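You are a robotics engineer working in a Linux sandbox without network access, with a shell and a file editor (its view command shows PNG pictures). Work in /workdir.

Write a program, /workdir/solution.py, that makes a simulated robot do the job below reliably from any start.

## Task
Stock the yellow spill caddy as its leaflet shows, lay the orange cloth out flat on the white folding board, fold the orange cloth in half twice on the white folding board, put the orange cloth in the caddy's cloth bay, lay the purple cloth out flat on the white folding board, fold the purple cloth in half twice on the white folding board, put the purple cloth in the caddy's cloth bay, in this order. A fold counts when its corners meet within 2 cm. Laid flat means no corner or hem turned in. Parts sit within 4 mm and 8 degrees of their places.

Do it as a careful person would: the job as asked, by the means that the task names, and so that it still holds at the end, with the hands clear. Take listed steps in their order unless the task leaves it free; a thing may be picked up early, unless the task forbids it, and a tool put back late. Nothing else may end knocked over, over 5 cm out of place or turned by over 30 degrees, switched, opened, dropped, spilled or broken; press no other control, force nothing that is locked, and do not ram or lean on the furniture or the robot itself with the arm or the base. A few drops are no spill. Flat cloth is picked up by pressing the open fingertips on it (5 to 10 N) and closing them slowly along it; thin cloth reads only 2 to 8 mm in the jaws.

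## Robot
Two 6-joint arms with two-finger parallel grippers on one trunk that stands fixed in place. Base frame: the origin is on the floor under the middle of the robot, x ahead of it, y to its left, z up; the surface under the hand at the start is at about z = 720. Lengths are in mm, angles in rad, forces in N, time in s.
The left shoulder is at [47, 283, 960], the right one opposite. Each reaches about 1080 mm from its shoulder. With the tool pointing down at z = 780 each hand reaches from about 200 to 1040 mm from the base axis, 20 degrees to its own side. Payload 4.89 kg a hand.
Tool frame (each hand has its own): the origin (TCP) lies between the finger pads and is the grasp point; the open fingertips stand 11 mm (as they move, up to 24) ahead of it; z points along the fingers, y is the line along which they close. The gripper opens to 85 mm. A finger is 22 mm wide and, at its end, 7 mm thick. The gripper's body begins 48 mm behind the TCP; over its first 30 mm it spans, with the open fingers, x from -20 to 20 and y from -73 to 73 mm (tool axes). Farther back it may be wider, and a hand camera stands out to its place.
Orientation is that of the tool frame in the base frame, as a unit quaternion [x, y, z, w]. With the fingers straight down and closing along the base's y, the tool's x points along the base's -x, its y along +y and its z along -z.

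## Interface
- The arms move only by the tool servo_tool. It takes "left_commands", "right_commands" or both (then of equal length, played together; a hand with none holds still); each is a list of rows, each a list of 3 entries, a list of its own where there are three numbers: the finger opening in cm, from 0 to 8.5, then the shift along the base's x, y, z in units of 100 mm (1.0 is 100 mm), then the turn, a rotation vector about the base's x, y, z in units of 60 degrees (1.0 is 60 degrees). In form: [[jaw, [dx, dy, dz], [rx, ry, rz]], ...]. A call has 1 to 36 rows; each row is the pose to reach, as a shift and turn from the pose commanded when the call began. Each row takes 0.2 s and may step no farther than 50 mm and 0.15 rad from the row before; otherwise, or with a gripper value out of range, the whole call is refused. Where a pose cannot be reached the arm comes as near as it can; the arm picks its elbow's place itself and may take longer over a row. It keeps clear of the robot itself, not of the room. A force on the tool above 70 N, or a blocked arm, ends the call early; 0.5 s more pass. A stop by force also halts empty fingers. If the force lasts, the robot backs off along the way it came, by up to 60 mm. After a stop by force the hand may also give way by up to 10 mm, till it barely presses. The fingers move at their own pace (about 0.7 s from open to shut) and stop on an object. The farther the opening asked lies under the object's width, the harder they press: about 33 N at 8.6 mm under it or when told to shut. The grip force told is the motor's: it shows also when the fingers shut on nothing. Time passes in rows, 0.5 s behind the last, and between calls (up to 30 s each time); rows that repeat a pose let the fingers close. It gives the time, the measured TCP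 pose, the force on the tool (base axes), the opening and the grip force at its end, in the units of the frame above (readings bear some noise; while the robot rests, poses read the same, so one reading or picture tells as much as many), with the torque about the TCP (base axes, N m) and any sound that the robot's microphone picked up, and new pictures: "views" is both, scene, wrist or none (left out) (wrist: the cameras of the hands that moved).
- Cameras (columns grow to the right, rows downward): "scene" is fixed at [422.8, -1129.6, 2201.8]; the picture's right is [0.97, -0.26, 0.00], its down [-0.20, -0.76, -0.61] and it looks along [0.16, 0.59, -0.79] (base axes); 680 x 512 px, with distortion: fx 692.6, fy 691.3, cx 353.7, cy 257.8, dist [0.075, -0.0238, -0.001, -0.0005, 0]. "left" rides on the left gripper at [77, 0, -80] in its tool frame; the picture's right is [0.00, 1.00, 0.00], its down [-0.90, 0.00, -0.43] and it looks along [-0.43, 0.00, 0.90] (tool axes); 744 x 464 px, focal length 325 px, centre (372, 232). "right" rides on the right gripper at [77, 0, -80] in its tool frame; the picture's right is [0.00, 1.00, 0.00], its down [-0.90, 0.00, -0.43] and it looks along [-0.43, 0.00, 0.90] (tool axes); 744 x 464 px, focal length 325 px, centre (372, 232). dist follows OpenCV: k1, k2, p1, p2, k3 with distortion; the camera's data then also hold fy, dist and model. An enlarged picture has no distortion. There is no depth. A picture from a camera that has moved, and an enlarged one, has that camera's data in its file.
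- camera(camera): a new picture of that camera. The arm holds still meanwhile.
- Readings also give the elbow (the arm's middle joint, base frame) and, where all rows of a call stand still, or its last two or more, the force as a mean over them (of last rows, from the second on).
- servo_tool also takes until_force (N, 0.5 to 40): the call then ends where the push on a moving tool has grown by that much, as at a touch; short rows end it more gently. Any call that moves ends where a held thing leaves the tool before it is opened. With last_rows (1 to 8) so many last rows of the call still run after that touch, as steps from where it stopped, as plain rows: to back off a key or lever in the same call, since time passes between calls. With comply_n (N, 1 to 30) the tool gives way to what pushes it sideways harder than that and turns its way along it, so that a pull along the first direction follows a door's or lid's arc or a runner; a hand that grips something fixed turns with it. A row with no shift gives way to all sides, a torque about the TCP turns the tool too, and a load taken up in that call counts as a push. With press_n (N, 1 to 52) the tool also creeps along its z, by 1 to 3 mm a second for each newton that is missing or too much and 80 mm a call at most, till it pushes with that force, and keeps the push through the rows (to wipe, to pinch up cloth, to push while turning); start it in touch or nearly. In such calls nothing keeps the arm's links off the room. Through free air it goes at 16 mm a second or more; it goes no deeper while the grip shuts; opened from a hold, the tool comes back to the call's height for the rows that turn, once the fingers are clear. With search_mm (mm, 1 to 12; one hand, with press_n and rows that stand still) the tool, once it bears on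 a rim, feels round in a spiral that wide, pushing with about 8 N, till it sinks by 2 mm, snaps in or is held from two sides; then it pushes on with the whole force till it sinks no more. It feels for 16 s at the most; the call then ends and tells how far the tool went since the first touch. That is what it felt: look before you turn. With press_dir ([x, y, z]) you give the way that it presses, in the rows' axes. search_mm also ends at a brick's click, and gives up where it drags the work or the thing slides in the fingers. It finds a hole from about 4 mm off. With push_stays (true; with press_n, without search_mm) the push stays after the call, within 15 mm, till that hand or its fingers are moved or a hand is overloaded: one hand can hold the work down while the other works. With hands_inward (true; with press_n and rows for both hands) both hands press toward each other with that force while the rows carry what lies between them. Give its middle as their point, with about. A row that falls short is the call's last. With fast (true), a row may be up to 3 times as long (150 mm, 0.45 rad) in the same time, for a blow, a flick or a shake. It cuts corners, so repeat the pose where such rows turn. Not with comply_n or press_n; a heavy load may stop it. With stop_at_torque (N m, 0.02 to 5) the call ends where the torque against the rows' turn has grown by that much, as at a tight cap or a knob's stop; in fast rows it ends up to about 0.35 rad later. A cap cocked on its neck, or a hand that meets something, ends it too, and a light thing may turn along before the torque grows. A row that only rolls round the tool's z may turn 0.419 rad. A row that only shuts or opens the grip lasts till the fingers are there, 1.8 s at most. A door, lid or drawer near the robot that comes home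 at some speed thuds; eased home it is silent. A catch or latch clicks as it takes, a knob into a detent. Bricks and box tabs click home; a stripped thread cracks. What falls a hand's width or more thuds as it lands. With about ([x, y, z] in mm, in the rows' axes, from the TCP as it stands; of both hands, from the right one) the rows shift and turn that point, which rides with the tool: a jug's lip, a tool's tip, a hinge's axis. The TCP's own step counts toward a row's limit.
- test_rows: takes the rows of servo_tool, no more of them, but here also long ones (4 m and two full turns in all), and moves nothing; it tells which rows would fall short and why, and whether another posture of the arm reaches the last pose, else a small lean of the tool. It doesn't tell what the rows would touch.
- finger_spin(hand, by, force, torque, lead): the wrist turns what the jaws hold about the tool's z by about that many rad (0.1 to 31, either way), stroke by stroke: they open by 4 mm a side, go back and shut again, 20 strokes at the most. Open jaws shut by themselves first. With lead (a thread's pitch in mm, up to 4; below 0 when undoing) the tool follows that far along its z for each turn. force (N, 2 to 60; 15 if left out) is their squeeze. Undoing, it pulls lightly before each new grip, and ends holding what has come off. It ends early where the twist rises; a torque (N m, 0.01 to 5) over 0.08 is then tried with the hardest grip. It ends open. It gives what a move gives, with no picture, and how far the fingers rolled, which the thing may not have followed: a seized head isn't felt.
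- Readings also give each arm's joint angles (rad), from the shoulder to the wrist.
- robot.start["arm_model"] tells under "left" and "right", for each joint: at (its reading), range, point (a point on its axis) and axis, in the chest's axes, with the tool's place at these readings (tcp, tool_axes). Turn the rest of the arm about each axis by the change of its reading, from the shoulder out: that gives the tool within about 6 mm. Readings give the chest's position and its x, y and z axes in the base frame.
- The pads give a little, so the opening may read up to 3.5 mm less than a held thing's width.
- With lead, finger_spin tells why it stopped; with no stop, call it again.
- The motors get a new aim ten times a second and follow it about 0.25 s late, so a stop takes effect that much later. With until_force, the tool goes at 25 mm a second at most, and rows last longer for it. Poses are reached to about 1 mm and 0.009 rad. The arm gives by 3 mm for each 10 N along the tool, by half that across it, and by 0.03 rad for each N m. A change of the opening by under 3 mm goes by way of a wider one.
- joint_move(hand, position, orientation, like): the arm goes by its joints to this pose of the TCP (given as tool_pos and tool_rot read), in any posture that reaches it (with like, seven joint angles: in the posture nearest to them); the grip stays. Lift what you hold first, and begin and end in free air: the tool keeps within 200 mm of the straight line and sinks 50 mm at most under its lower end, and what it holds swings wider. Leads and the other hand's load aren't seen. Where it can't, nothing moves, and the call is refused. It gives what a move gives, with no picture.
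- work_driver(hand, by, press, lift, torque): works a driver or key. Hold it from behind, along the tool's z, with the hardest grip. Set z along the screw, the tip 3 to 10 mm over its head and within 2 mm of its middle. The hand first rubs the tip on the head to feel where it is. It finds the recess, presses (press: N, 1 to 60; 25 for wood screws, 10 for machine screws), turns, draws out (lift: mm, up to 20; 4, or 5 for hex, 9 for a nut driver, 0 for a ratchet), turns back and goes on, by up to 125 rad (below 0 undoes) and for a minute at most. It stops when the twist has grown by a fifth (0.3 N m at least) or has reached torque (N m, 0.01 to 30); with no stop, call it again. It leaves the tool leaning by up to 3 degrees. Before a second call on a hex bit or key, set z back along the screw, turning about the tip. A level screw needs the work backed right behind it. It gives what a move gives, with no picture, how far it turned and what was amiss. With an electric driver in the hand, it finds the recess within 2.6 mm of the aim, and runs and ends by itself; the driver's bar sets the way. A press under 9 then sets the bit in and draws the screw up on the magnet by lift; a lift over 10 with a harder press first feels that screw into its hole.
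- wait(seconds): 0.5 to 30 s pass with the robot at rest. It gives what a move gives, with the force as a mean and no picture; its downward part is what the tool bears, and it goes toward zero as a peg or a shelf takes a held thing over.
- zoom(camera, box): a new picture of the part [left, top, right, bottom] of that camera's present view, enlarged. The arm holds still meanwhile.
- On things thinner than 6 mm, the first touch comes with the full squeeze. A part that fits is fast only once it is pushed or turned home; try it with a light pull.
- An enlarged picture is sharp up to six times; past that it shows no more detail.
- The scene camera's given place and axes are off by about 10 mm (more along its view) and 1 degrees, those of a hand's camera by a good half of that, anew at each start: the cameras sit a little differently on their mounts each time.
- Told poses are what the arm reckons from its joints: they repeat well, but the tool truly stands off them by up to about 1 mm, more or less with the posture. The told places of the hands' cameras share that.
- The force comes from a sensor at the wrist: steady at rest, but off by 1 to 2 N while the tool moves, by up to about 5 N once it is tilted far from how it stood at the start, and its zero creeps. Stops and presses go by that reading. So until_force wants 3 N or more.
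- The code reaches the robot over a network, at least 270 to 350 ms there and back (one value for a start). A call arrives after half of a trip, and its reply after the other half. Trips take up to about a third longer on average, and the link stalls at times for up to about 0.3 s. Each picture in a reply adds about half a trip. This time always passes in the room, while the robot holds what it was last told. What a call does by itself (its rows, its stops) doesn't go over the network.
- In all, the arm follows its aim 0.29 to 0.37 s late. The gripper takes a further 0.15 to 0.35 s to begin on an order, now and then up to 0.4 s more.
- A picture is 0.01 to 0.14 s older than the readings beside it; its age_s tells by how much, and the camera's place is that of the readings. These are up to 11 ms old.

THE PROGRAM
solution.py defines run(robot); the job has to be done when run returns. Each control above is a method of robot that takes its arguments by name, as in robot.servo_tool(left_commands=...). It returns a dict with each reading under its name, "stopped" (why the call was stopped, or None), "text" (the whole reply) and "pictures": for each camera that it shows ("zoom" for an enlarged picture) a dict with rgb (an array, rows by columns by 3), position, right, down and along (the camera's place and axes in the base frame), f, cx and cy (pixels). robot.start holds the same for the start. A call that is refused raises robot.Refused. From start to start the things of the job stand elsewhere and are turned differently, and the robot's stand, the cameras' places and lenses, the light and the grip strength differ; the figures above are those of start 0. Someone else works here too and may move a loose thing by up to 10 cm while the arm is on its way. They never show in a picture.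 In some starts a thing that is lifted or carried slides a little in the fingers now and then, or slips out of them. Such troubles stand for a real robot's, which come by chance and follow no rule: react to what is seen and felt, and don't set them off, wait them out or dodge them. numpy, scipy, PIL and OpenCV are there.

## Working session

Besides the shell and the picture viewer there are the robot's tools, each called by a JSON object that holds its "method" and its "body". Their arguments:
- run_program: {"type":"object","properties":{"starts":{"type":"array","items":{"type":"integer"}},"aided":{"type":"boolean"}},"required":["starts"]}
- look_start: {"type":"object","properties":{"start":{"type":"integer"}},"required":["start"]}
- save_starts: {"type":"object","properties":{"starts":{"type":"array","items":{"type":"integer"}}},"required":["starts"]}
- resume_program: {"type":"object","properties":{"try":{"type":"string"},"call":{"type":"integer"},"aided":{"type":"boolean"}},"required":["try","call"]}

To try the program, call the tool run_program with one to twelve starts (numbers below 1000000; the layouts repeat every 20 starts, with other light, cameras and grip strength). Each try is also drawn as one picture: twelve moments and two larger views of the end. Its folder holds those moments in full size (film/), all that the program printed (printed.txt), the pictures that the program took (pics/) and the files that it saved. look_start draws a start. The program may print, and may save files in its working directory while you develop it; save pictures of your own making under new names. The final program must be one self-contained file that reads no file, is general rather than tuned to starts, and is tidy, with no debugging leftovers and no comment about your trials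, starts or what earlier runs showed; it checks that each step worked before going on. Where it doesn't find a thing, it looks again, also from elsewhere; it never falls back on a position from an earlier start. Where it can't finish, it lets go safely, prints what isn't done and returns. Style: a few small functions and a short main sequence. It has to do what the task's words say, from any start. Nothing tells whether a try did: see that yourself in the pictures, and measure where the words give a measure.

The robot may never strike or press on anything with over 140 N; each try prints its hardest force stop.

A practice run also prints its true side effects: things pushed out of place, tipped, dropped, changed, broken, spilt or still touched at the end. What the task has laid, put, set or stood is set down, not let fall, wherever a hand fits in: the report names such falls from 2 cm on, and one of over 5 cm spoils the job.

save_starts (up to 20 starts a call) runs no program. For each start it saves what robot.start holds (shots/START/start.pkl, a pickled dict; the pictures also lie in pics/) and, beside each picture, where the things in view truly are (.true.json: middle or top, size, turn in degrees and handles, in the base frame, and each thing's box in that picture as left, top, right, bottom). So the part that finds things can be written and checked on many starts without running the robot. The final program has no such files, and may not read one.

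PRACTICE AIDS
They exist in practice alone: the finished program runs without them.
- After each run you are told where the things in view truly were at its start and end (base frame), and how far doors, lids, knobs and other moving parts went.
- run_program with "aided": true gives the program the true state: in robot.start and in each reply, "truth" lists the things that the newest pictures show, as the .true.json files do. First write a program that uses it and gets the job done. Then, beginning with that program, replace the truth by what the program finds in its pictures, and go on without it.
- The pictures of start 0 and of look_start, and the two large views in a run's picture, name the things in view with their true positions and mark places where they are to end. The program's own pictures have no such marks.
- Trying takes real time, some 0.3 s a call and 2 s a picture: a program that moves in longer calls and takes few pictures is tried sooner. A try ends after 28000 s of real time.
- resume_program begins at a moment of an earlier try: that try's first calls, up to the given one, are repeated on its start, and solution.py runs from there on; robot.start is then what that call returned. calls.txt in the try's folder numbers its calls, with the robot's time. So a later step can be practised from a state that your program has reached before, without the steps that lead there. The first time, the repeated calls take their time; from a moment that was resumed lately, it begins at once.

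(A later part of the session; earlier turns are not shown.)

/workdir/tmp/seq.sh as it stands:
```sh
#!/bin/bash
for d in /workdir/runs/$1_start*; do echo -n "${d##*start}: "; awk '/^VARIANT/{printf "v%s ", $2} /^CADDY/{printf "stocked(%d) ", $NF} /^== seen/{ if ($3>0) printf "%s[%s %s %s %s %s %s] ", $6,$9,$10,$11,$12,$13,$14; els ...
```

{"method": "run_program", "body": {"starts": [81,82,83,84,85,86,87,88,89,90,91,92], "aided": true}}

```text
start 81: the program ran to its end; ended at 1044 s after 469 calls; force stops 0; side effects: none; picture: runs/075_start81/film.png
truly, at the start (base frame, mm): spill caddy middle [842.0, -416.0, 735.0], turned -93.0 degrees; granule shaker middle [929.0, -235.0, 772.0], turned -104.0 degrees; degreaser bottle middle [765.0, -204.0, 767.0], turned -98.0 degrees; glove tube middle [621.0, -204.0, 762.0], turned -89.0 degrees; waste bag tube middle [819.0, -241.0, 762.0], turned -72.0 degrees; test strip tube middle [871.0, -215.0, 755.0], turned -110.0 degrees; bag tie tube middle [671.0, -207.0, 757.0], turned -89.0 degrees; orange cloth middle [704.0, 321.0, 736.0], its own corners [[745.0, 402.0, 721.0], [621.0, 398.0, 721.0], [648.0, 230.0, 724.0], [787.0, 245.0, 747.0]], 34% lying open; white folding board top [785.0, 30.0, 723.0], turned -90.0 degrees; caddy's cloth bay top [844.0, -385.0, 724.0], turned -93.0 degrees; purple cloth middle [919.0, 318.0, 733.0], its own corners [[958.0, 425.0, 732.0], [866.0, 414.0, 721.0], [864.0, 229.0, 721.0], [1009.0, 255.0, 721.0]], 34% lying open
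truly, at the end (base frame, mm): spill caddy middle [842.0, -416.0, 735.0], turned -93.0 degrees; granule shaker middle [969.0, -509.0, 776.0], turned -93.0 degrees; degreaser bottle middle [901.0, -506.0, 771.0], turned -93.0 degrees; glove tube middle [842.0, -503.0, 766.0], turned -90.0 degrees; waste bag tube middle [788.0, -501.0, 766.0], turned -93.0 degrees; test strip tube middle [740.0, -499.0, 759.0], turned -91.0 degrees; bag tie tube middle [697.0, -497.0, 761.0], turned -93.0 degrees; orange cloth middle [909.0, -389.0, 729.0], its own corners [[834.0, -327.0, 725.0], [834.0, -337.0, 726.0], [839.0, -324.0, 729.0], [848.0, -322.0, 733.0]], 28% lying open; white folding board top [785.0, 30.0, 723.0], turned -90.0 degrees; caddy's cloth bay top [844.0, -385.0, 724.0], turned -93.0 degrees; purple cloth middle [768.0, -384.0, 729.0], its own corners [[839.0, -324.0, 731.0], [821.0, -317.0, 740.0], [838.0, -318.0, 733.0], [842.0, -321.0, 734.0]], 28% lying open
DONE orange cloth 633.6
DONE purple cloth 1038.7

start 82: the program ran to its end; ended at 1103 s after 500 calls; force stops 0; side effects: none; picture: runs/075_start82/film.png
truly, at the start (base frame, mm): spill caddy middle [829.0, -390.0, 735.0], turned -83.0 degrees; granule shaker middle [948.0, -196.0, 772.0], turned -84.0 degrees; degreaser bottle middle [755.0, -203.0, 767.0], turned -77.0 degrees; glove tube middle [627.0, -210.0, 762.0], turned -108.0 degrees; waste bag tube middle [891.0, -209.0, 762.0], turned -98.0 degrees; test strip tube middle [846.0, -195.0, 755.0], turned -91.0 degrees; bag tie tube middle [691.0, -184.0, 757.0], turned -79.0 degrees; orange cloth middle [704.0, 321.0, 736.0], its own corners [[745.0, 402.0, 721.0], [621.0, 398.0, 721.0], [648.0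, 230.0, 724.0], [787.0, 245.0, 747.0]], 34% lying open; white folding board top [785.0, 30.0, 723.0], turned -90.0 degrees; caddy's cloth bay top [825.0, -359.0, 724.0], turned -83.0 degrees; purple cloth middle [919.0, 318.0, 733.0], its own corners [[958.0, 425.0, 732.0], [866.0, 414.0, 721.0], [864.0, 229.0, 721.0], [1009.0, 255.0, 721.0]], 34% lying open
truly, at the end (base frame, mm): spill caddy middle [829.0, -390.0, 735.0], turned -83.0 degrees; granule shaker middle [970.0, -463.0, 776.0], turned -85.0 degrees; degreaser bottle middle [903.0, -469.0, 771.0], turned -85.0 degrees; glove tube middle [843.0, -477.0, 766.0], turned -85.0 degrees; waste bag tube middle [790.0, -483.0, 766.0], turned -84.0 degrees; test strip tube middle [743.0, -489.0, 759.0], turned -85.0 degrees; bag tie tube middle [700.0, -494.0, 761.0], turned -88.0 degrees; orange cloth middle [892.0, -354.0, 729.0], its own corners [[815.0, -300.0, 725.0], [812.0, -306.0, 726.0], [812.0, -296.0, 729.0], [826.0, -295.0, 733.0]], 29% lying open; white folding board top [785.0, 30.0, 723.0], turned -90.0 degrees; caddy's cloth bay top [825.0, -359.0, 724.0], turned -83.0 degrees; purple cloth middle [753.0, -368.0, 730.0], its own corners [[814.0, -296.0, 732.0], [813.0, -295.0, 731.0], [810.0, -292.0, 729.0], [805.0, -294.0, 725.0]], 27% lying open
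DONE orange cloth 584.1
DONE purple cloth 1097.0

start 83: the program ran to its end; ended at 1144 s after 527 calls; force stops 0; side effects: none; picture: runs/075_start83/film.png
truly, at the start (base frame, mm): spill caddy middle [847.0, -418.0, 735.0], turned -78.0 degrees; granule shaker middle [937.0, -202.0, 772.0], turned -77.0 degrees; degreaser bottle middle [743.0, -217.0, 767.0], turned -93.0 degrees; glove tube middle [614.0, -215.0, 762.0], turned -91.0 degrees; waste bag tube middle [873.0, -223.0, 762.0], turned -99.0 degrees; test strip tube middle [790.0, -214.0, 755.0], turned -90.0 degrees; bag tie tube middle [661.0, -197.0, 757.0], turned -96.0 degrees; orange cloth middle [704.0, 321.0, 736.0], its own corners [[745.0, 402.0, 721.0], [621.0, 398.0, 721.0], [648.0, 230.0, 724.0], [787.0, 245.0, 747.0]], 34% lying open; white folding board top [785.0, 30.0, 723.0], turned -90.0 degrees; caddy's cloth bay top [840.0, -387.0, 724.0], turned -78.0 degrees; purple cloth middle [919.0, 318.0, 733.0], its own corners [[958.0, 425.0, 732.0], [866.0, 414.0, 721.0], [864.0, 229.0, 721.0], [1009.0, 255.0, 721.0]], 34% lying open
truly, at the end (base frame, mm): spill caddy middle [847.0, -418.0, 735.0], turned -78.0 degrees; granule shaker middle [994.0, -477.0, 776.0], turned -80.0 degrees; degreaser bottle middle [929.0, -490.0, 771.0], turned -79.0 degrees; glove tube middle [869.0, -504.0, 766.0], turned -79.0 degrees; waste bag tube middle [817.0, -514.0, 766.0], turned -81.0 degrees; test strip tube middle [770.0, -524.0, 759.0], turned -79.0 degrees; bag tie tube middle [728.0, -532.0, 761.0], turned -80.0 degrees; orange cloth middle [910.0, -373.0, 729.0], its own corners [[832.0, -323.0, 735.0], [835.0, -325.0, 725.0], [828.0, -321.0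, 726.0], [827.0, -322.0, 730.0]], 28% lying open; white folding board top [785.0, 30.0, 723.0], turned -90.0 degrees; caddy's cloth bay top [840.0, -387.0, 724.0], turned -78.0 degrees; purple cloth middle [769.0, -403.0, 729.0], its own corners [[821.0, -321.0, 726.0], [807.0, -330.0, 734.0], [820.0, -323.0, 735.0], [825.0, -320.0, 731.0]], 28% lying open
DONE orange cloth 567.4
DONE purple cloth 1138.3

start 84: the program ran to its end; ended at 1018 s after 469 calls; force stops 0; side effects: none; picture: runs/075_start84/film.png
truly, at the start (base frame, mm): spill caddy middle [891.0, -396.0, 735.0], turned -88.0 degrees; granule shaker middle [985.0, -197.0, 772.0], turned -106.0 degrees; degreaser bottle middle [763.0, -212.0, 767.0], turned -121.0 degrees; glove tube middle [670.0, -272.0, 762.0], turned -103.0 degrees; waste bag tube middle [910.0, -229.0, 762.0], turned -82.0 degrees; test strip tube middle [853.0, -223.0, 755.0], turned -81.0 degrees; bag tie tube middle [653.0, -219.0, 757.0], turned -106.0 degrees; orange cloth middle [704.0, 321.0, 736.0], its own corners [[745.0, 402.0, 721.0], [621.0, 398.0, 721.0], [648.0, 230.0, 724.0], [787.0, 245.0, 747.0]], 34% lying open; white folding board top [785.0, 30.0, 723.0], turned -90.0 degrees; caddy's cloth bay top [890.0, -365.0, 724.0], turned -88.0 degrees; purple cloth middle [919.0, 318.0, 733.0], its own corners [[958.0, 425.0, 732.0], [866.0, 414.0, 721.0], [864.0, 229.0, 721.0], [1009.0, 255.0, 721.0]], 34% lying open
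truly, at the end (base frame, mm): spill caddy middle [891.0, -396.0, 735.0], turned -88.0 degrees; granule shaker middle [1025.0, -481.0, 776.0], turned -85.0 degrees; degreaser bottle middle [958.0, -482.0, 771.0], turned -86.0 degrees; glove tube middle [898.0, -485.0, 766.0], turned -86.0 degrees; waste bag tube middle [845.0, -486.0, 766.0], turned -87.0 degrees; test strip tube middle [795.0, -487.0, 759.0], turned -87.0 degrees; bag tie tube middle [754.0, -488.0, 761.0], turned -86.0 degrees; orange cloth middle [962.0, -364.0, 729.0], its own corners [[892.0, -300.0, 725.0], [889.0, -304.0, 728.0], [890.0, -297.0, 731.0], [899.0, -299.0, 734.0]], 27% lying open; white folding board top [785.0, 30.0, 723.0], turned -90.0 degrees; caddy's cloth bay top [890.0, -365.0, 724.0], turned -88.0 degrees; purple cloth middle [814.0, -367.0, 730.0], its own corners [[881.0, -304.0, 730.0], [884.0, -306.0, 729.0], [886.0, -300.0, 728.0], [877.0, -299.0, 726.0]], 27% lying open
DONE orange cloth 566.5
DONE purple cloth 1012.9

start 85: the program ran to its end; ended at 1047 s after 478 calls; force stops 0; side effects: none; picture: runs/075_start85/film.png
truly, at the start (base frame, mm): spill caddy middle [812.0, -410.0, 735.0], turned -91.0 degrees; granule shaker middle [924.0, -221.0, 772.0], turned -94.0 degrees; degreaser bottle middle [754.0, -234.0, 767.0], turned -101.0 degrees; glove tube middle [640.0, -244.0, 762.0], turned -89.0 degrees; waste bag tube middle [833.0, -256.0, 762.0], turned -100.0 degrees; test strip tube middle [811.0, -185.0, 755.0], turned -77.0 degrees; bag tie tube middle [703.0, -243.0, 757.0], turned -96.0 degrees; orange cloth middle [704.0, 321.0, 736.0], its own corners [[745.0, 402.0, 721.0], [621.0, 398.0, 721.0], [648.0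, 230.0, 724.0], [787.0, 245.0, 747.0]], 34% lying open; white folding board top [785.0, 30.0, 723.0], turned -90.0 degrees; caddy's cloth bay top [813.0, -379.0, 724.0], turned -91.0 degrees; purple cloth middle [919.0, 318.0, 733.0], its own corners [[958.0, 425.0, 732.0], [866.0, 414.0, 721.0], [864.0, 229.0, 721.0], [1009.0, 255.0, 721.0]], 34% lying open
truly, at the end (base frame, mm): spill caddy middle [812.0, -410.0, 735.0], turned -91.0 degrees; granule shaker middle [943.0, -501.0, 776.0], turned -91.0 degrees; degreaser bottle middle [876.0, -499.0, 771.0], turned -91.0 degrees; glove tube middle [815.0, -498.0, 766.0], turned -91.0 degrees; waste bag tube middle [761.0, -498.0, 766.0], turned -90.0 degrees; test strip tube middle [713.0, -497.0, 759.0], turned -92.0 degrees; bag tie tube middle [671.0, -495.0, 761.0], turned -91.0 degrees; orange cloth middle [886.0, -380.0, 729.0], its own corners [[819.0, -313.0, 726.0], [817.0, -315.0, 730.0], [817.0, -312.0, 735.0], [830.0, -311.0, 732.0]], 28% lying open; white folding board top [785.0, 30.0, 723.0], turned -90.0 degrees; caddy's cloth bay top [813.0, -379.0, 724.0], turned -91.0 degrees; purple cloth middle [742.0, -382.0, 729.0], its own corners [[809.0, -322.0, 730.0], [814.0, -311.0, 728.0], [808.0, -309.0, 728.0], [804.0, -325.0, 725.0]], 28% lying open
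DONE orange cloth 563.5
DONE purple cloth 1040.7

start 86: the program ran to its end; ended at 1043 s after 465 calls; force stops 0; side effects: none; picture: runs/075_start86/film.png
truly, at the start (base frame, mm): spill caddy middle [855.0, -402.0, 735.0], turned -98.0 degrees; granule shaker middle [958.0, -213.0, 772.0], turned -74.0 degrees; degreaser bottle middle [762.0, -207.0, 767.0], turned -107.0 degrees; glove tube middle [650.0, -187.0, 762.0], turned -90.0 degrees; waste bag tube middle [876.0, -213.0, 762.0], turned -100.0 degrees; test strip tube middle [829.0, -184.0, 755.0], turned -91.0 degrees; bag tie tube middle [695.0, -186.0, 757.0], turned -88.0 degrees; orange cloth middle [704.0, 321.0, 736.0], its own corners [[745.0, 402.0, 721.0], [621.0, 398.0, 721.0], [648.0, 230.0, 724.0], [787.0, 245.0, 747.0]], 34% lying open; white folding board top [785.0, 30.0, 723.0], turned -90.0 degrees; caddy's cloth bay top [859.0, -371.0, 724.0], turned -98.0 degrees; purple cloth middle [919.0, 318.0, 733.0], its own corners [[958.0, 425.0, 732.0], [866.0, 414.0, 721.0], [864.0, 229.0, 721.0], [1009.0, 255.0, 721.0]], 34% lying open; lab towel middle [150.0, -918.0, 903.0], its own corners [[-17.0, -804.0, 901.0], [-15.0, -809.0, 903.0], [-9.0, -808.0, 904.0], [-4.0, -808.0, 906.0]], 27% lying open
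truly, at the end (base frame, mm): spill caddy middle [855.0, -402.0, 735.0], turned -98.0 degrees; granule shaker middle [973.0, -507.0, 776.0], turned -101.0 degrees; degreaser bottle middle [906.0, -498.0, 771.0], turned -98.0 degrees; glove tube middle [846.0, -489.0, 766.0], turned -101.0 degrees; waste bag tube middle [793.0, -481.0, 766.0], turned -99.0 degrees; test strip tube middle [746.0, -475.0, 759.0], turned -101.0 degrees; bag tie tube middle [704.0, -468.0, 761.0], turned -100.0 degrees; orange cloth middle [929.0, -382.0, 729.0], its own corners [[873.0, -306.0, 725.0], [868.0, -310.0, 727.0], [868.0, -305.0, 731.0], [883.0, -307.0, 735.0]], 28% lying open; white folding board top [785.0, 30.0, 723.0], turned -90.0 degrees; caddy's cloth bay top [859.0, -371.0, 724.0], turned -98.0 degrees; purple cloth middle [786.0, -362.0, 730.0], its own corners [[860.0, -302.0, 728.0], [861.0, -301.0, 726.0], [867.0, -307.0, 728.0], [852.0, -310.0, 725.0]], 28% lying open
DONE orange cloth 581.1
DONE purple cloth 1037.4

start 87: the program ran to its end; ended at 1378 s after 608 calls; force stops 0; side effects: none; picture: runs/075_start87/film.png
truly, at the start (base frame, mm): spill caddy middle [845.0, -418.0, 735.0], turned -113.0 degrees; granule shaker middle [984.0, -198.0, 772.0], turned -77.0 degrees; degreaser bottle middle [756.0, -195.0, 767.0], turned -85.0 degrees; glove tube middle [652.0, -196.0, 762.0], turned -92.0 degrees; waste bag tube middle [876.0, -207.0, 762.0], turned -92.0 degrees; test strip tube middle [829.0, -188.0, 755.0], turned -73.0 degrees; bag tie tube middle [704.0, -217.0, 757.0], turned -93.0 degrees; orange cloth middle [704.0, 321.0, 736.0], its own corners [[745.0, 402.0, 721.0], [621.0, 398.0, 721.0], [648.0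, 230.0, 724.0], [787.0, 245.0, 747.0]], 34% lying open; white folding board top [785.0, 30.0, 723.0], turned -90.0 degrees; caddy's cloth bay top [857.0, -390.0, 724.0], turned -113.0 degrees; purple cloth middle [919.0, 318.0, 733.0], its own corners [[958.0, 425.0, 732.0], [866.0, 414.0, 721.0], [864.0, 229.0, 721.0], [1009.0, 255.0, 721.0]], 34% lying open
truly, at the end (base frame, mm): spill caddy middle [845.0, -418.0, 735.0], turned -113.0 degrees; granule shaker middle [932.0, -551.0, 776.0], turned -115.0 degrees; degreaser bottle middle [870.0, -524.0, 771.0], turned -113.0 degrees; glove tube middle [814.0, -501.0, 766.0], turned -119.0 degrees; waste bag tube middle [766.0, -481.0, 766.0], turned -114.0 degrees; test strip tube middle [721.0, -461.0, 759.0], turned -114.0 degrees; bag tie tube middle [682.0, -445.0, 761.0], turned -115.0 degrees; orange cloth middle [924.0, -418.0, 729.0], its own corners [[885.0, -330.0, 725.0], [879.0, -336.0, 728.0], [888.0, -329.0, 731.0], [896.0, -334.0, 734.0]], 28% lying open; white folding board top [785.0, 30.0, 723.0], turned -90.0 degrees; caddy's cloth bay top [857.0, -390.0, 724.0], turned -113.0 degrees; purple cloth middle [785.0, 90.0, 738.0], its own corners [[634.0, 167.0, 724.0], [747.0, 128.0, 739.0], [766.0, 17.0, 755.0], [823.0, -11.0, 724.0]], 36% lying open
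DONE orange cloth 547.6
Not done: a pose was out of reach

start 88: the program ran to its end; ended at 1296 s after 597 calls; force stops 0; side effects: none; picture: runs/075_start88/film.png
truly, at the start (base frame, mm): spill caddy middle [853.0, -386.0, 735.0], turned -93.0 degrees; granule shaker middle [954.0, -205.0, 772.0], turned -81.0 degrees; degreaser bottle middle [766.0, -205.0, 767.0], turned -100.0 degrees; glove tube middle [623.0, -229.0, 762.0], turned -89.0 degrees; waste bag tube middle [878.0, -184.0, 762.0], turned -85.0 degrees; test strip tube middle [815.0, -217.0, 755.0], turned -87.0 degrees; bag tie tube middle [675.0, -219.0, 757.0], turned -90.0 degrees; orange cloth middle [704.0, 321.0, 736.0], its own corners [[745.0, 402.0, 721.0], [621.0, 398.0, 721.0], [648.0, 230.0, 724.0], [787.0, 245.0, 747.0]], 34% lying open; white folding board top [785.0, 30.0, 723.0], turned -90.0 degrees; caddy's cloth bay top [854.0, -355.0, 724.0], turned -93.0 degrees; purple cloth middle [919.0, 318.0, 733.0], its own corners [[958.0, 425.0, 732.0], [866.0, 414.0, 721.0], [864.0, 229.0, 721.0], [1009.0, 255.0, 721.0]], 34% lying open
truly, at the end (base frame, mm): spill caddy middle [853.0, -386.0, 735.0], turned -93.0 degrees; granule shaker middle [978.0, -480.0, 776.0], turned -95.0 degrees; degreaser bottle middle [911.0, -476.0, 771.0], turned -92.0 degrees; glove tube middle [852.0, -473.0, 766.0], turned -95.0 degrees; waste bag tube middle [798.0, -470.0, 766.0], turned -94.0 degrees; test strip tube middle [750.0, -467.0, 759.0], turned -93.0 degrees; bag tie tube middle [707.0, -464.0, 761.0], turned -95.0 degrees; orange cloth middle [925.0, -360.0, 730.0], its own corners [[862.0, -287.0, 740.0], [867.0, -293.0, 725.0], [862.0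, -293.0, 726.0], [862.0, -292.0, 731.0]], 26% lying open; white folding board top [785.0, 30.0, 723.0], turned -90.0 degrees; caddy's cloth bay top [854.0, -355.0, 724.0], turned -93.0 degrees; purple cloth middle [782.0, -354.0, 729.0], its own corners [[847.0, -288.0, 727.0], [856.0, -291.0, 726.0], [852.0, -284.0, 725.0], [851.0, -300.0, 725.0]], 28% lying open
DONE orange cloth 602.3
DONE purple cloth 1291.0

start 89: the program ran to its end; ended at 1616 s after 717 calls; force stops 0; side effects: none; picture: runs/075_start89/film.png
truly, at the start (base frame, mm): spill caddy middle [809.0, -415.0, 735.0], turned -98.0 degrees; granule shaker middle [948.0, -226.0, 772.0], turned -99.0 degrees; degreaser bottle middle [760.0, -209.0, 767.0], turned -101.0 degrees; glove tube middle [648.0, -213.0, 762.0], turned -81.0 degrees; waste bag tube middle [872.0, -222.0, 762.0], turned -100.0 degrees; test strip tube middle [828.0, -187.0, 755.0], turned -86.0 degrees; bag tie tube middle [698.0, -224.0, 757.0], turned -79.0 degrees; orange cloth middle [704.0, 322.0, 736.0], its own corners [[745.0, 402.0, 721.0], [621.0, 399.0, 721.0], [648.0, 231.0, 724.0], [787.0, 245.0, 747.0]], 34% lying open; white folding board top [785.0, 30.0, 723.0], turned -90.0 degrees; caddy's cloth bay top [814.0, -384.0, 724.0], turned -98.0 degrees; purple cloth middle [918.0, 319.0, 733.0], its own corners [[958.0, 426.0, 732.0], [865.0, 414.0, 721.0], [864.0, 229.0, 721.0], [1009.0, 256.0, 721.0]], 34% lying open
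truly, at the end (base frame, mm): spill caddy middle [809.0, -415.0, 735.0], turned -98.0 degrees; granule shaker middle [927.0, -521.0, 776.0], turned -100.0 degrees; degreaser bottle middle [860.0, -510.0, 771.0], turned -99.0 degrees; glove tube middle [800.0, -501.0, 766.0], turned -100.0 degrees; waste bag tube middle [748.0, -494.0, 766.0], turned -101.0 degrees; test strip tube middle [699.0, -486.0, 759.0], turned -102.0 degrees; bag tie tube middle [657.0, -480.0, 761.0], turned -100.0 degrees; orange cloth middle [806.0, 94.0, 730.0], its own corners [[879.0, 274.0, 743.0], [785.0, 123.0, 724.0], [759.0, -85.0, 731.0], [784.0, 96.0, 733.0]], 48% lying open; white folding board top [785.0, 30.0, 723.0], turned -90.0 degrees; caddy's cloth bay top [814.0, -384.0, 724.0], turned -98.0 degrees; purple cloth middle [919.0, 318.0, 733.0], its own corners [[958.0, 426.0, 731.0], [865.0, 415.0, 721.0], [857.0, 225.0, 721.0], [1011.0, 256.0, 721.0]], 35% lying open
Not done: time cap

start 90: the program ran to its end; ended at 1659 s after 744 calls; force stops 0; side effects: none; picture: runs/075_start90/film.png
truly, at the start (base frame, mm): spill caddy middle [861.0, -396.0, 735.0], turned -87.0 degrees; granule shaker middle [977.0, -211.0, 772.0], turned -96.0 degrees; degreaser bottle middle [745.0, -197.0, 767.0], turned -67.0 degrees; glove tube middle [629.0, -261.0, 762.0], turned -107.0 degrees; waste bag tube middle [864.0, -202.0, 762.0], turned -95.0 degrees; test strip tube middle [803.0, -193.0, 755.0], turned -88.0 degrees; bag tie tube middle [691.0, -214.0, 757.0], turned -85.0 degrees; orange cloth middle [704.0, 321.0, 736.0], its own corners [[745.0, 402.0, 721.0], [621.0, 398.0, 721.0], [648.0, 230.0, 724.0], [787.0, 245.0, 747.0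]], 34% lying open; white folding board top [785.0, 30.0, 723.0], turned -90.0 degrees; caddy's cloth bay top [860.0, -365.0, 724.0], turned -87.0 degrees; purple cloth middle [919.0, 318.0, 733.0], its own corners [[958.0, 425.0, 732.0], [866.0, 414.0, 721.0], [864.0, 229.0, 721.0], [1009.0, 255.0, 721.0]], 34% lying open
truly, at the end (base frame, mm): spill caddy middle [861.0, -396.0, 735.0], turned -87.0 degrees; granule shaker middle [996.0, -476.0, 776.0], turned -88.0 degrees; degreaser bottle middle [930.0, -480.0, 771.0], turned -88.0 degrees; glove tube middle [870.0, -483.0, 766.0], turned -87.0 degrees; waste bag tube middle [815.0, -487.0, 766.0], turned -87.0 degrees; test strip tube middle [769.0, -489.0, 759.0], turned -87.0 degrees; bag tie tube middle [725.0, -492.0, 761.0], turned -88.0 degrees; orange cloth middle [931.0, -365.0, 729.0], its own corners [[854.0, -301.0, 729.0], [860.0, -298.0, 728.0], [873.0, -294.0, 733.0], [861.0, -310.0, 725.0]], 27% lying open; white folding board top [785.0, 30.0, 723.0], turned -90.0 degrees; caddy's cloth bay top [860.0, -365.0, 724.0], turned -87.0 degrees; purple cloth middle [775.0, 27.0, 727.0], its own corners [[841.0, 168.0, 725.0], [848.0, -104.0, 743.0], [845.0, -100.0, 724.0], [835.0, 164.0, 725.0]], 50% lying open
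DONE orange cloth 749.0
Not done: time cap

start 91: the program ran to its end; ended at 1027 s after 477 calls; force stops 0; side effects: none; picture: runs/075_start91/film.png
truly, at the start (base frame, mm): spill caddy middle [808.0, -377.0, 735.0], turned -94.0 degrees; granule shaker middle [938.0, -198.0, 772.0], turned -96.0 degrees; degreaser bottle middle [764.0, -209.0, 767.0], turned -94.0 degrees; glove tube middle [631.0, -205.0, 762.0], turned -85.0 degrees; waste bag tube middle [873.0, -182.0, 762.0], turned -87.0 degrees; test strip tube middle [824.0, -199.0, 755.0], turned -82.0 degrees; bag tie tube middle [713.0, -188.0, 757.0], turned -107.0 degrees; orange cloth middle [704.0, 321.0, 736.0], its own corners [[745.0, 402.0, 721.0], [621.0, 398.0, 721.0], [648.0, 230.0, 724.0], [787.0, 245.0, 747.0]], 34% lying open; white folding board top [785.0, 30.0, 723.0], turned -90.0 degrees; caddy's cloth bay top [810.0, -346.0, 724.0], turned -94.0 degrees; purple cloth middle [919.0, 318.0, 733.0], its own corners [[958.0, 425.0, 732.0], [866.0, 414.0, 721.0], [864.0, 229.0, 721.0], [1009.0, 255.0, 721.0]], 34% lying open
truly, at the end (base frame, mm): spill caddy middle [808.0, -377.0, 735.0], turned -94.0 degrees; granule shaker middle [934.0, -472.0, 776.0], turned -95.0 degrees; degreaser bottle middle [865.0, -468.0, 771.0], turned -94.0 degrees; glove tube middle [806.0, -464.0, 766.0], turned -94.0 degrees; waste bag tube middle [753.0, -461.0, 766.0], turned -90.0 degrees; test strip tube middle [705.0, -458.0, 759.0], turned -93.0 degrees; bag tie tube middle [663.0, -455.0, 761.0], turned -92.0 degrees; orange cloth middle [878.0, -353.0, 730.0], its own corners [[813.0, -279.0, 727.0], [808.0, -289.0, 726.0], [823.0, -282.0, 739.0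], [828.0, -282.0, 738.0]], 28% lying open; white folding board top [785.0, 30.0, 723.0], turned -90.0 degrees; caddy's cloth bay top [810.0, -346.0, 724.0], turned -94.0 degrees; purple cloth middle [739.0, -345.0, 730.0], its own corners [[806.0, -278.0, 731.0], [808.0, -278.0, 729.0], [807.0, -275.0, 728.0], [804.0, -286.0, 726.0]], 27% lying open
DONE orange cloth 574.7
DONE purple cloth 1021.4

start 92: the program ran to its end; ended at 1063 s after 481 calls; force stops 0; side effects: none; picture: runs/075_start92/film.png
truly, at the start (base frame, mm): spill caddy middle [830.0, -419.0, 735.0], turned -97.0 degrees; granule shaker middle [927.0, -228.0, 772.0], turned -107.0 degrees; degreaser bottle middle [766.0, -196.0, 767.0], turned -77.0 degrees; glove tube middle [634.0, -189.0, 762.0], turned -87.0 degrees; waste bag tube middle [859.0, -180.0, 762.0], turned -92.0 degrees; test strip tube middle [770.0, -251.0, 755.0], turned -87.0 degrees; bag tie tube middle [664.0, -239.0, 757.0], turned -99.0 degrees; orange cloth middle [704.0, 321.0, 736.0], its own corners [[745.0, 402.0, 721.0], [621.0, 398.0, 721.0], [648.0, 230.0, 724.0], [787.0, 245.0, 747.0]], 34% lying open; white folding board top [785.0, 30.0, 723.0], turned -90.0 degrees; caddy's cloth bay top [834.0, -388.0, 724.0], turned -97.0 degrees; purple cloth middle [919.0, 318.0, 733.0], its own corners [[958.0, 425.0, 732.0], [866.0, 414.0, 721.0], [864.0, 229.0, 721.0], [1009.0, 255.0, 721.0]], 34% lying open
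truly, at the end (base frame, mm): spill caddy middle [830.0, -419.0, 735.0], turned -97.0 degrees; granule shaker middle [951.0, -521.0, 776.0], turned -97.0 degrees; degreaser bottle middle [883.0, -513.0, 771.0], turned -100.0 degrees; glove tube middle [823.0, -505.0, 766.0], turned -98.0 degrees; waste bag tube middle [770.0, -499.0, 766.0], turned -99.0 degrees; test strip tube middle [723.0, -494.0, 759.0], turned -98.0 degrees; bag tie tube middle [679.0, -489.0, 761.0], turned -99.0 degrees; orange cloth middle [900.0, -398.0, 729.0], its own corners [[838.0, -327.0, 725.0], [834.0, -333.0, 726.0], [837.0, -323.0, 729.0], [849.0, -326.0, 733.0]], 28% lying open; white folding board top [785.0, 30.0, 723.0], turned -90.0 degrees; caddy's cloth bay top [834.0, -388.0, 724.0], turned -97.0 degrees; purple cloth middle [760.0, -381.0, 730.0], its own corners [[836.0, -321.0, 731.0], [823.0, -325.0, 738.0], [838.0, -326.0, 733.0], [840.0, -327.0, 731.0]], 27% lying open
DONE orange cloth 619.8
DONE purple cloth 1056.9
```

```bash
cd /workdir; python3 tmp/folds.py 075 | cut -c1-200; tmp/seq.sh 075 | cut -c1-400
```

```text
81 00 O F1 0.99 ['2.0', '2.0'] landed [[-21, 1], [-22, 2]] after [[-9, 2], [1, 1]] low moved [[2, -1], [1, 0]] hems 278 279
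81 00 O    F2 ['2.4', '2.4'] landed [-26.0, -6.0] after [-8.0, -8.0] top [[-4, -6], [-12, -8]] low [[0, -4], [0, 4]] low moved [14.0, 2.0] max 18
81 00 O        BAY [['4.4']] 20 -> 21
81 00 P F1 0.97 ['2.0', '2.0'] landed [[-18, 6], [-23, 4]] after [[1, 7], [11, 6]] low moved [[1, 0], [4, -1]] hems 269 266
81 00 P    F2 ['2.8', '2.4'] landed [-22.0, -4.0] after [3.0, 4.0] top [[1, 6], [5, 2]] low [[-4, 0], [4, 0]] low moved [6.0, 16.0] max 15
81 00 P        BAY [['4.4']] 15 -> 22
82 00 O F1 0.97 ['1.9', '1.9'] landed [[-21, 1], [-21, 1]] after [[-5, 2], [3, -1]] low moved [[6, -2], [1, 1]] hems 277 278
82 00 O    F2 ['2.4', '2.4'] landed [-16.0, -4.0] after [-3.0, -6.0] top [[3, -6], [-9, -6]] low [[-1, -2], [1, 2]] low moved [12.0, 3.0] max 15
82 00 O        BAY [['4.5']] 16 -> 20
82 00 P F1 0.99 ['1.9', '1.9'] landed [[-20, -4], [-21, 2]] after [[2, -2], [3, 0]] low moved [[2, 5], [1, 1]] hems 278 272
82 00 P    F2 ['2.4', '2.4'] landed [-18.0, -3.0] after [-8.0, -4.0] top [[-5, -5], [-12, -4]] low [[-1, -1], [1, 1]] low moved [14.0, 4.0] max 14
82 00 P        BAY [['4.0']] 18 -> 12
83 00 O F1 0.99 ['2.1', '2.1'] landed [[-20, 2], [-18, 11]] after [[5, 5], [5, 8]] low moved [[-1, -1], [-3, 0]] hems 273 278
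83 00 O    F2 ['2.8', '2.8'] landed [-28.0, -2.0] after [4.0, 0.0] top [[3, 2], [6, -1]] low [[-3, 2], [3, -2]] low moved [2.0, 2.0] max 12
83 00 O        BAY [['4.4']] 11 -> 11
83 00 P F1 0.95 ['2.1', '2.1'] landed [[-19, 5], [-16, 3]] after [[5, 6], [6, 1]] low moved [[-2, -1], [7, -2]] hems 275 270
83 00 P    F2 ['2.8', '2.3'] landed [-20.0, -2.0] after [4.0, -4.0] top [[0, -2], [6, -6]] low [[-2, 2], [2, -2]] low moved [-2.0, 2.0] max 13
83 00 P        BAY [['4.4']] 15 -> 21
84 00 O F1 0.99 ['1.9', '1.9'] landed [[-24, -1], [-22, 3]] after [[-3, 0], [4, 0]] low moved [[1, 1], [1, 2]] hems 278 280
84 00 O    F2 ['2.2', '2.2'] landed [-14.0, -2.0] after [-2.0, -4.0] top [[2, -4], [-5, -2]] low [[0, 2], [0, -2]] low moved [19.0, 6.0] max 10
84 00 O        BAY [['4.1']] 12 -> 13
84 00 P F1 0.98 ['1.9', '1.9'] landed [[-19, 2], [-19, 3]] after [[-3, 0], [-2, 0]] low moved [[10, 3], [-3, -1]] hems 274 269
84 00 P    F2 ['2.2', '2.2'] landed [-18.0, -4.0] after [-3.0, -4.0] top [[2, -4], [-8, -6]] low [[-1, 2], [1, -2]] low moved [20.0, 7.0] max 13
84 00 P        BAY [['4.1']] 16 -> 10
85 00 O F1 0.99 ['1.7', '2.0'] landed [[-21, 1], [-21, 4]] after [[0, 3], [0, 1]] low moved [[1, 0], [2, 2]] hems 276 277
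85 00 O    F2 ['2.3', '2.3'] landed [-16.0, 0.0] after [-1.0, -2.0] top [[-6, -2], [4, -2]] low [[-2, 0], [2, 0]] low moved [15.0, 4.0] max 11
85 00 O        BAY [['4.0']] 10 -> 14
85 00 P F1 1.00 ['2.0', '1.7'] landed [[-14, 1], [-14, 4]] after [[9, 2], [12, 1]] low moved [[-1, 2], [-5, 0]] hems 279 274
85 00 P    F2 ['2.3', '2.3'] landed [-24.0, -2.0] after [-10.0, -0.0] top [[-6, -8], [-14, 6]] low [[-2, 4], [2, -4]] low moved [12.0, 6.0] max 20
85 00 P        BAY [['4.0']] 23 -> 17
86 00 O F1 0.98 ['2.1', '2.1'] landed [[-25, 4], [-21, 2]] after [[-5, 4], [1, -1]] low moved [[3, 1], [1, 1]] hems 279 274
86 00 O    F2 ['2.4', '2.4'] landed [-20.0, -1.0] after [-2.0, -2.0] top [[4, -2], [-8, -4]] low [[-2, -2], [2, 2]] low moved [18.0, 4.0] max 14
86 00 O        BAY [['3.8']] 15 -> 17
86 00 P F1 0.99 ['2.1', '2.1'] landed [[-18, -2], [-19, -2]] after [[6, -2], [5, -3]] low moved [[-1, 9], [-2, 2]] hems 279 268
86 00 P    F2 ['2.1', '2.4'] landed [-22.0, 6.0] after [-5.0, 7.0] top [[3, 6], [-13, 8]] low [[-1, -2], [1, 2]] low moved [8.0, 1.0] max 16
86 00 P        BAY [['3.8']] 18 -> 16
87 00 O F1 0.96 ['2.1', '2.1'] landed [[-28, 4], [-20, 4]] after [[-7, 6], [3, 1]] low moved [[5, 0], [1, 1]] hems 277 274
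87 00 O    F2 ['2.5', '2.5'] landed [-18.0, -2.0] after [-6.0, -4.0] top [[-10, -4], [-2, -6]] low [[-2, -4], [2, 4]] low moved [15.0, 4.0] max 16
87 00 O        BAY [['4.4']] 18 -> 18
88 00 O F1 0.99 ['2.1', '2.1'] landed [[-21, 0], [-23, 9]] after [[1, 2], [0, 6]] low moved [[3, 0], [0, 0]] hems 274 277
88 00 O    F2 ['2.7', '2.7'] landed [-26.0, 2.0] after [6.0, -1.0] top [[6, -4], [4, 2]] low [[-2, 0], [2, 0]] low moved [-2.0, 4.0] max 17
88 00 O        BAY [['4.4']] 16 -> 16
88 00 P F1 0.99 ['2.1', '2.1'] landed [[-19, 6], [-19, -3]] after [[-2, 4], [9, 0]] low moved [[12, 2], [-2, 0]] hems 281 270
88 00 P    F2 ['2.3', '2.3'] landed [-22.0, 2.0] after [-6.0, 5.0] top [[-6, -2], [-6, 12]] low [[-2, 0], [2, 0]] low moved [17.0, -4.0] max 15
88 00 P        BAY [['4.4']] 16 -> 16
89 00 O F1 0.98 ['2.1', '2.1'] landed [[-20, 6], [-20, 8]] after [[3, 9], [4, 4]] low moved [[-2, 0], [2, 2]] hems 274 273
89 00 O    F2 ['2.8', '2.8'] landed [-22.0, 4.0] after [10.0, 3.0] top [[6, 2], [13, 4]] low [[-4, 2], [4, -2]] low moved [-8.0, -4.0] max 17
89 00 O        BAY [['4.5']] 16 -> 81
90 00 O F1 0.98 ['2.0', '1.6'] landed [[-16, 6], [-18, 2]] after [[6, 6], [0, -2]] low moved [[0, 2], [5, 4]] hems 275 269
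90 00 O    F2 ['2.3', '2.3'] landed [-22.0, -8.0] after [-4.0, -8.0] top [[2, -7], [-10, -9]] low [[-2, 3], [2, -3]] low moved [12.0, 4.0] max 16
90 00 O        BAY [['3.9']] 20 -> 22
91 00 O F1 0.97 ['1.9', '1.5'] landed [[-24, 5], [-21, 4]] after [[-10, 7], [3, 4]] low moved [[5, -1], [0, -1]] hems 276 275
91 00 O    F2 ['2.2', '3.0'] landed [-30.0, -1.0] after [-12.0, -3.0] top [[-14, -4], [-12, -2]] low [[-2, -5], [2, 5]] low moved [16.0, 8.0] max 20
91 00 O        BAY [['4.4']] 21 -> 23
91 00 P F1 1.00 ['1.9', '1.9'] landed [[-17, 1], [-19, 5]] after [[2, 1], [7, 3]] low moved [[2, 3], [-2, 0]] hems 279 276
91 00 P    F2 ['1.9', '2.2'] landed [-24.0, 1.0] after [-4.0, 2.0] top [[-7, 8], [-2, -3]] low [[0, -1], [0, 1]] low moved [24.0, 9.0] max 13
91 00 P        BAY [['4.4']] 14 -> 12
92 00 O F1 0.96 ['1.9', '1.9'] landed [[-27, 5], [-21, 2]] after [[-7, 6], [3, -1]] low moved [[10, -3], [2, 1]] hems 277 276
92 00 O    F2 ['2.5', '2.5'] landed [-16.0, -2.0] after [-2.0, -5.0] top [[4, -6], [-6, -4]] low [[-2, -3], [2, 3]] low moved [12.0, 2.0] max 13
92 00 O        BAY [['4.0']] 16 -> 18
92 00 P F1 0.95 ['1.9', '1.9'] landed [[-19, 0], [-22, 1]] after [[0, 10], [2, 5]] low moved [[2, 3], [41, -7]] hems 276 253
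92 00 P    F2 ['2.5', '2.5'] landed [-24.0, -3.0] after [2.0, -1.0] top [[0, -3], [3, 1]] low [[-4, 0], [4, 0]] low moved [2.0, 4.0] max 9
92 00 P        BAY [['4.0']] 10 -> 18
81: v00 ! stocked(293) 0.34 fe 0.68 S 0.98 Q11.4 1.0 FOLD 0.51[3 10 277 278 279 280] FOLD 0.28[7 9 10 13 15 18] BAY 0.28[9 10 11 14 18 21] DONE(633) 0.34 fe 0.33 fe 0.43 fe 0.79 T-79 0.83 S 0.98 FOLD 0.54[11 13 262 267 268 274] FOLD 0.28[3 5 6 13 14 15] BAY 0.28[5 5 6 18 21 22] DONE(1038) 
82: v00 stocked(244) 0.34 fe 0.64 S 0.95 FOLD 0.51[4 9 275 276 277 278] FOLD 0.28[6 8 10 12 13 15] BAY 0.28[7 8 10 15 17 20] DONE(584) 0.34 fe 0.55 fe 0.51 T-40 0.63 ! 0.62 T65 0.6 S 0.84 T-90 0.85 S 0.95 Q20.6 1.0 FOLD 0.51[3 6 274 274 276 276] FOLD 0.26[3 6 7 8 12 14] BAY 0.27[2 5 6 7 10 12] DONE(1097) 
83: v00 stocked(246) 0.34 fe 0.6 T-95 0.66 S 1.0 Q-4.9 1.0 FOLD 0.54[7 10 269 274 277 282] FOLD 0.27[4 7 7 10 10 12] BAY 0.28[5 7 8 10 11 11] DONE(567) 0.34 fe 0.52 T72 0.52 fe 0.67 S 0.75 T-156 0.61 fe 0.81 T-58 0.77 T-46 0.78 S 0.99 Q-9.2 1.0 FOLD 0.54[7 8 270 271 276 277] FOLD 0.28[4 6 7 7 8 13] BAY 0.28[6 7 9 15 18 21] DONE(1138) 
84: v00 stocked(242) 0.34 fe 0.62 S 0.97 Q9.6 0.99 Q6.1 1.0 FOLD 0.52[5 5 279 279 279 279] FOLD 0.28[5 7 8 8 8 10] BAY 0.27[6 7 8 10 11 13] DONE(566) 0.34 fe 0.32 fe 0.39 fe ! 0.4 fe ! 0.4 T-51 0.47 fe 0.72 S 0.98 FOLD 0.52[3 13 273 273 273 273] FOLD 0.28[2 4 6 13 13 13] BAY 0.27[4 6 7 8 9 10] DONE(1012) 
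85: v00 stocked(239) 0.34 fe 0.63 S 0.99 Q6.5 1.0 FOLD 0.51[2 4 274 275 277 278] FOLD 0.27[5 7 9 9 9 11] BAY 0.28[5 6 9 13 13 14] DONE(563) 0.34 fe 0.54 fe 0.41 fe 0.45 S 0.69 T94 0.69 S 1.0 Q11.0 1.0 FOLD 0.54[10 14 275 276 277 278] FOLD 0.28[9 10 13 16 17 20] BAY 0.28[6 8 12 13 17 17] DONE(1040) 
86: v00 stocked(250) 0.34 fe 0.68 S 0.99 Q10.4 1.0 FOLD 0.52[4 8 274 275 278 279] FOLD 0.28[6 7 10 13 13 14] BAY 0.28[6 7 8 14 16 17] DONE(581) 0.34 fe 0.52 fe 0.48 T-49 0.48 fe 0.74 S 0.94 Q13.1 0.98 Q8.2 1.0 FOLD 0.51[7 8 273 275 276 278] FOLD 0.27[4 5 8 16 16 16] BAY 0.28[2 9 9 12 13 16] DONE(1037) 
87: v00 stocked(247) 0.34 fe 0.66 S 0.96 FOLD 0.52[3 10 272 273 278 279] FOLD 0.28[6 9 9 11 11 16] BAY 0.28[7 9 10 12 15 18] DONE(547) 0.34 fe 0.55 fe 0.54 fe 0.63 T77 0.76 S 0.89 T-91 0.55 ! 0.54 fe 0.59 S ! 0.49 T-10 0.56 S ! 0.29 fe ! 0.38 S ! 0.24 T164 0.25 S ! 0.29 fe 0.4 T139 0.35 fe 0.35 fe ! 0.31 D ! 0.25 fe 0.41 T-176 0.23 fe ! 0.27 S ! 0.3 fe ! 
88: v00 stocked(241) 0.34 fe 0.6 T-93 0.6 S 1.0 Q-9.9 1.0 FOLD 0.52[7 9 271 273 277 279] FOLD 0.26[3 5 8 11 15 17] BAY 0.26[5 5 8 9 14 16] DONE(602) 0.34 fe 0.47 T-98 0.57 ! 0.56 ! 0.55 T-95 0.54 ! 0.52 T57 0.62 S 0.68 T94 0.62 T62 0.58 fe ! 0.6 ! 0.59 T118 0.61 T-61 0.69 S 0.97 Q8.7 1.0 FOLD 0.51[5 9 272 272 276 276] FOLD 0.28[4 5 7 14 14 15] BAY 0.28[7 8 10 10 13 16] DONE(1291) 
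89: v00 stocked(240) 0.34 fe 0.61 T160 0.68 S 0.75 T104 0.73 T41 0.71 S 0.96 Q-17.5 1.0 FOLD 0.54[7 10 267 271 276 280] FOLD 0.28[9 9 10 11 13 17] BAY 0.27[8 9 10 79 81 81] 0.33 S 0.49 S 0.59 fe 0.59 S 0.61 T-78 0.6 S 0.47 fe 0.47 T17 0.5 S 0.7 T-16 0.68 S 0.76 T88 0.73 S ! 0.82 T-85 0.67 T56 0.76 S 0.78 T-87 0.68 T56 0.74 S 0.7 T-81 0.65 S 0.71 T96 0.67 S 0.69 D 0.46 fe 
90: v00 stocked(247) 0.34 fe 0.65 S 0.96 Q28.3 0.53 T177 0.55 T45 0.61 S 0.91 T-92 0.86 S 0.98 Q-14.6 0.99 FOLD 0.52[6 12 267 269 273 275] FOLD 0.27[4 8 11 13 16 16] BAY 0.27[7 12 12 14 21 22] DONE(749) 0.34 fe 0.5 fe 0.42 T55 0.49 fe 0.65 T49 0.64 S 0.6 T94 0.59 S 0.65 fe 0.71 T-115 0.59 ! 0.59 fe 0.62 T-46 0.65 fe 0.7 S 0.75 T114 0.68 T48 0.71 S ! 0.48 fe 0.49 S 0.77 T109 0.67 S 0.93 T-91 0.94 S
91: v00 stocked(241) 0.34 fe 0.61 S 0.98 FOLD 0.52[5 14 271 275 278 282] FOLD 0.27[3 12 16 16 18 20] BAY 0.28[5 12 15 18 18 23] DONE(574) 0.34 fe 0.45 T-95 0.58 S 0.74 T91 0.69 T47 0.7 S 0.99 Q13.0 1.0 FOLD 0.53[3 10 276 277 279 280] FOLD 0.27[3 3 5 12 12 13] BAY 0.27[3 3 4 9 10 12] DONE(1021) 
92: v00 stocked(251) 0.34 fe 0.67 S 0.96 FOLD 0.51[4 9 272 273 278 279] FOLD 0.28[8 8 8 10 11 13] BAY 0.28[6 7 11 13 14 18] DONE(619) 0.34 fe 0.32 fe 0.39 T-70 0.45 fe 0.9 T-29 0.83 S 0.96 Q-4.1 0.97 FOLD 0.53[6 12 261 265 270 275] FOLD 0.27[2 5 5 6 9 9] BAY 0.27[3 6 7 15 16 18] DONE(1056) 
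```

```bash
cd /workdir && ls runs/075_start87; for s in 87 89 90 88; do echo "== $s"; grep -h TROUBLE runs/075_start$s/log.txt runs/075_start$s/*/log.txt 2>/dev/null | cut -c1-200; done; cat lg.sh; python3 tmp/reg2.py 075 | tail -12
```

```text
calls.txt
film
film.png
log.txt
pics
printed.txt
solution.py
== 87
TROUBLE purple cloth the cloth is not in the fingers 773.0
TROUBLE purple cloth a move was stopped (stopped in row 5 (right hand): the held thing left the tool; the commanded pose is now the measured one) 838.4
TROUBLE purple cloth a move was stopped (stopped in row 4 (right hand): the held thing left the tool; the commanded pose is now the measured one) 895.8
TROUBLE purple cloth a pose was out of reach 947.8
TROUBLE purple cloth a move was stopped (stopped in row 10 (right hand): the held thing left the tool; the commanded pose is now the measured one) 980.6
TROUBLE purple cloth a move was stopped (stopped in row 4 (right hand): the held thing left the tool; the commanded pose is now the measured one) 1044.2
TROUBLE purple cloth a pose was out of reach 1162.5
TROUBLE purple cloth a move was stopped (stopped in row 24 (right hand): the held thing left the tool; the commanded pose is now the measured one) 1199.4
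TROUBLE purple cloth a pose was out of reach 1297.8
TROUBLE purple cloth a move was stopped (stopped in row 7 (right hand): the held thing left the tool; the commanded pose is now the measured one) 1328.2
TROUBLE purple cloth a pose was out of reach 1371.9
== 89
TROUBLE orange cloth the cloth is not in the fingers 1213.8
== 90
TROUBLE purple cloth a move was stopped (stopped in row 10 (right hand): the arm was blocked (hand on the other arm); the commanded pose is now the measured one) 1101.0
TROUBLE purple cloth the cloth is not in the fingers 1322.3
== 88
TROUBLE purple cloth the cloth is not in the fingers 688.1
TROUBLE purple cloth the cloth is not in the fingers 718.6
TROUBLE purple cloth the cloth is not in the fingers 767.9
TROUBLE purple cloth a move was stopped (stopped in row 8 (left hand): the held thing left the tool; the commanded pose is now the measured one) 908.5
TROUBLE purple cloth the cloth is not in the fingers 938.9
#!/bin/bash
d=${1:-$(ls -d /workdir/runs/* | tail -1)}; grep -v "press\|rubbed\|moved" $d/log.txt | sed 's/F\[[^]]*\]//g; s/  */ /g; s/ d \[.*//; s/ g[0-9]*;/;/g' | cut -c1-140
 [ -9.    2.   13.7   9.4  24.   -5.1   0.6   2.5 -30.   -1.   13.1   1.   91. ]
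 [ -3.9   7.1  18.    4.2  19.   -3.2   1.7  -3.5 -21.5  -1.   10.3   0.   84. ]]
[2] [-0.55  6.54] 4.1
[0] [0.66 5.55] 4.2
[0, 2] [ 0.4  -0.38  7.  ] 3.6
[4] [-0.54  8.84] 3.2
[0, 1, 2, 3] [ 0.52  0.34 -0.37  0.11  6.  ] 3.4
now -2.4 5.4
y [1] [-0.15 -1.28] 4.0 4.0
y [3] [ 0.42 -3.37] 3.5 4.0
y [1, 3] [-0.17  0.42 -2.94] 3.5 4.0
y [0, 1, 2, 3] [ 0.2  -0.05 -0.08  0.48 -2.25] 3.2 4.0
```

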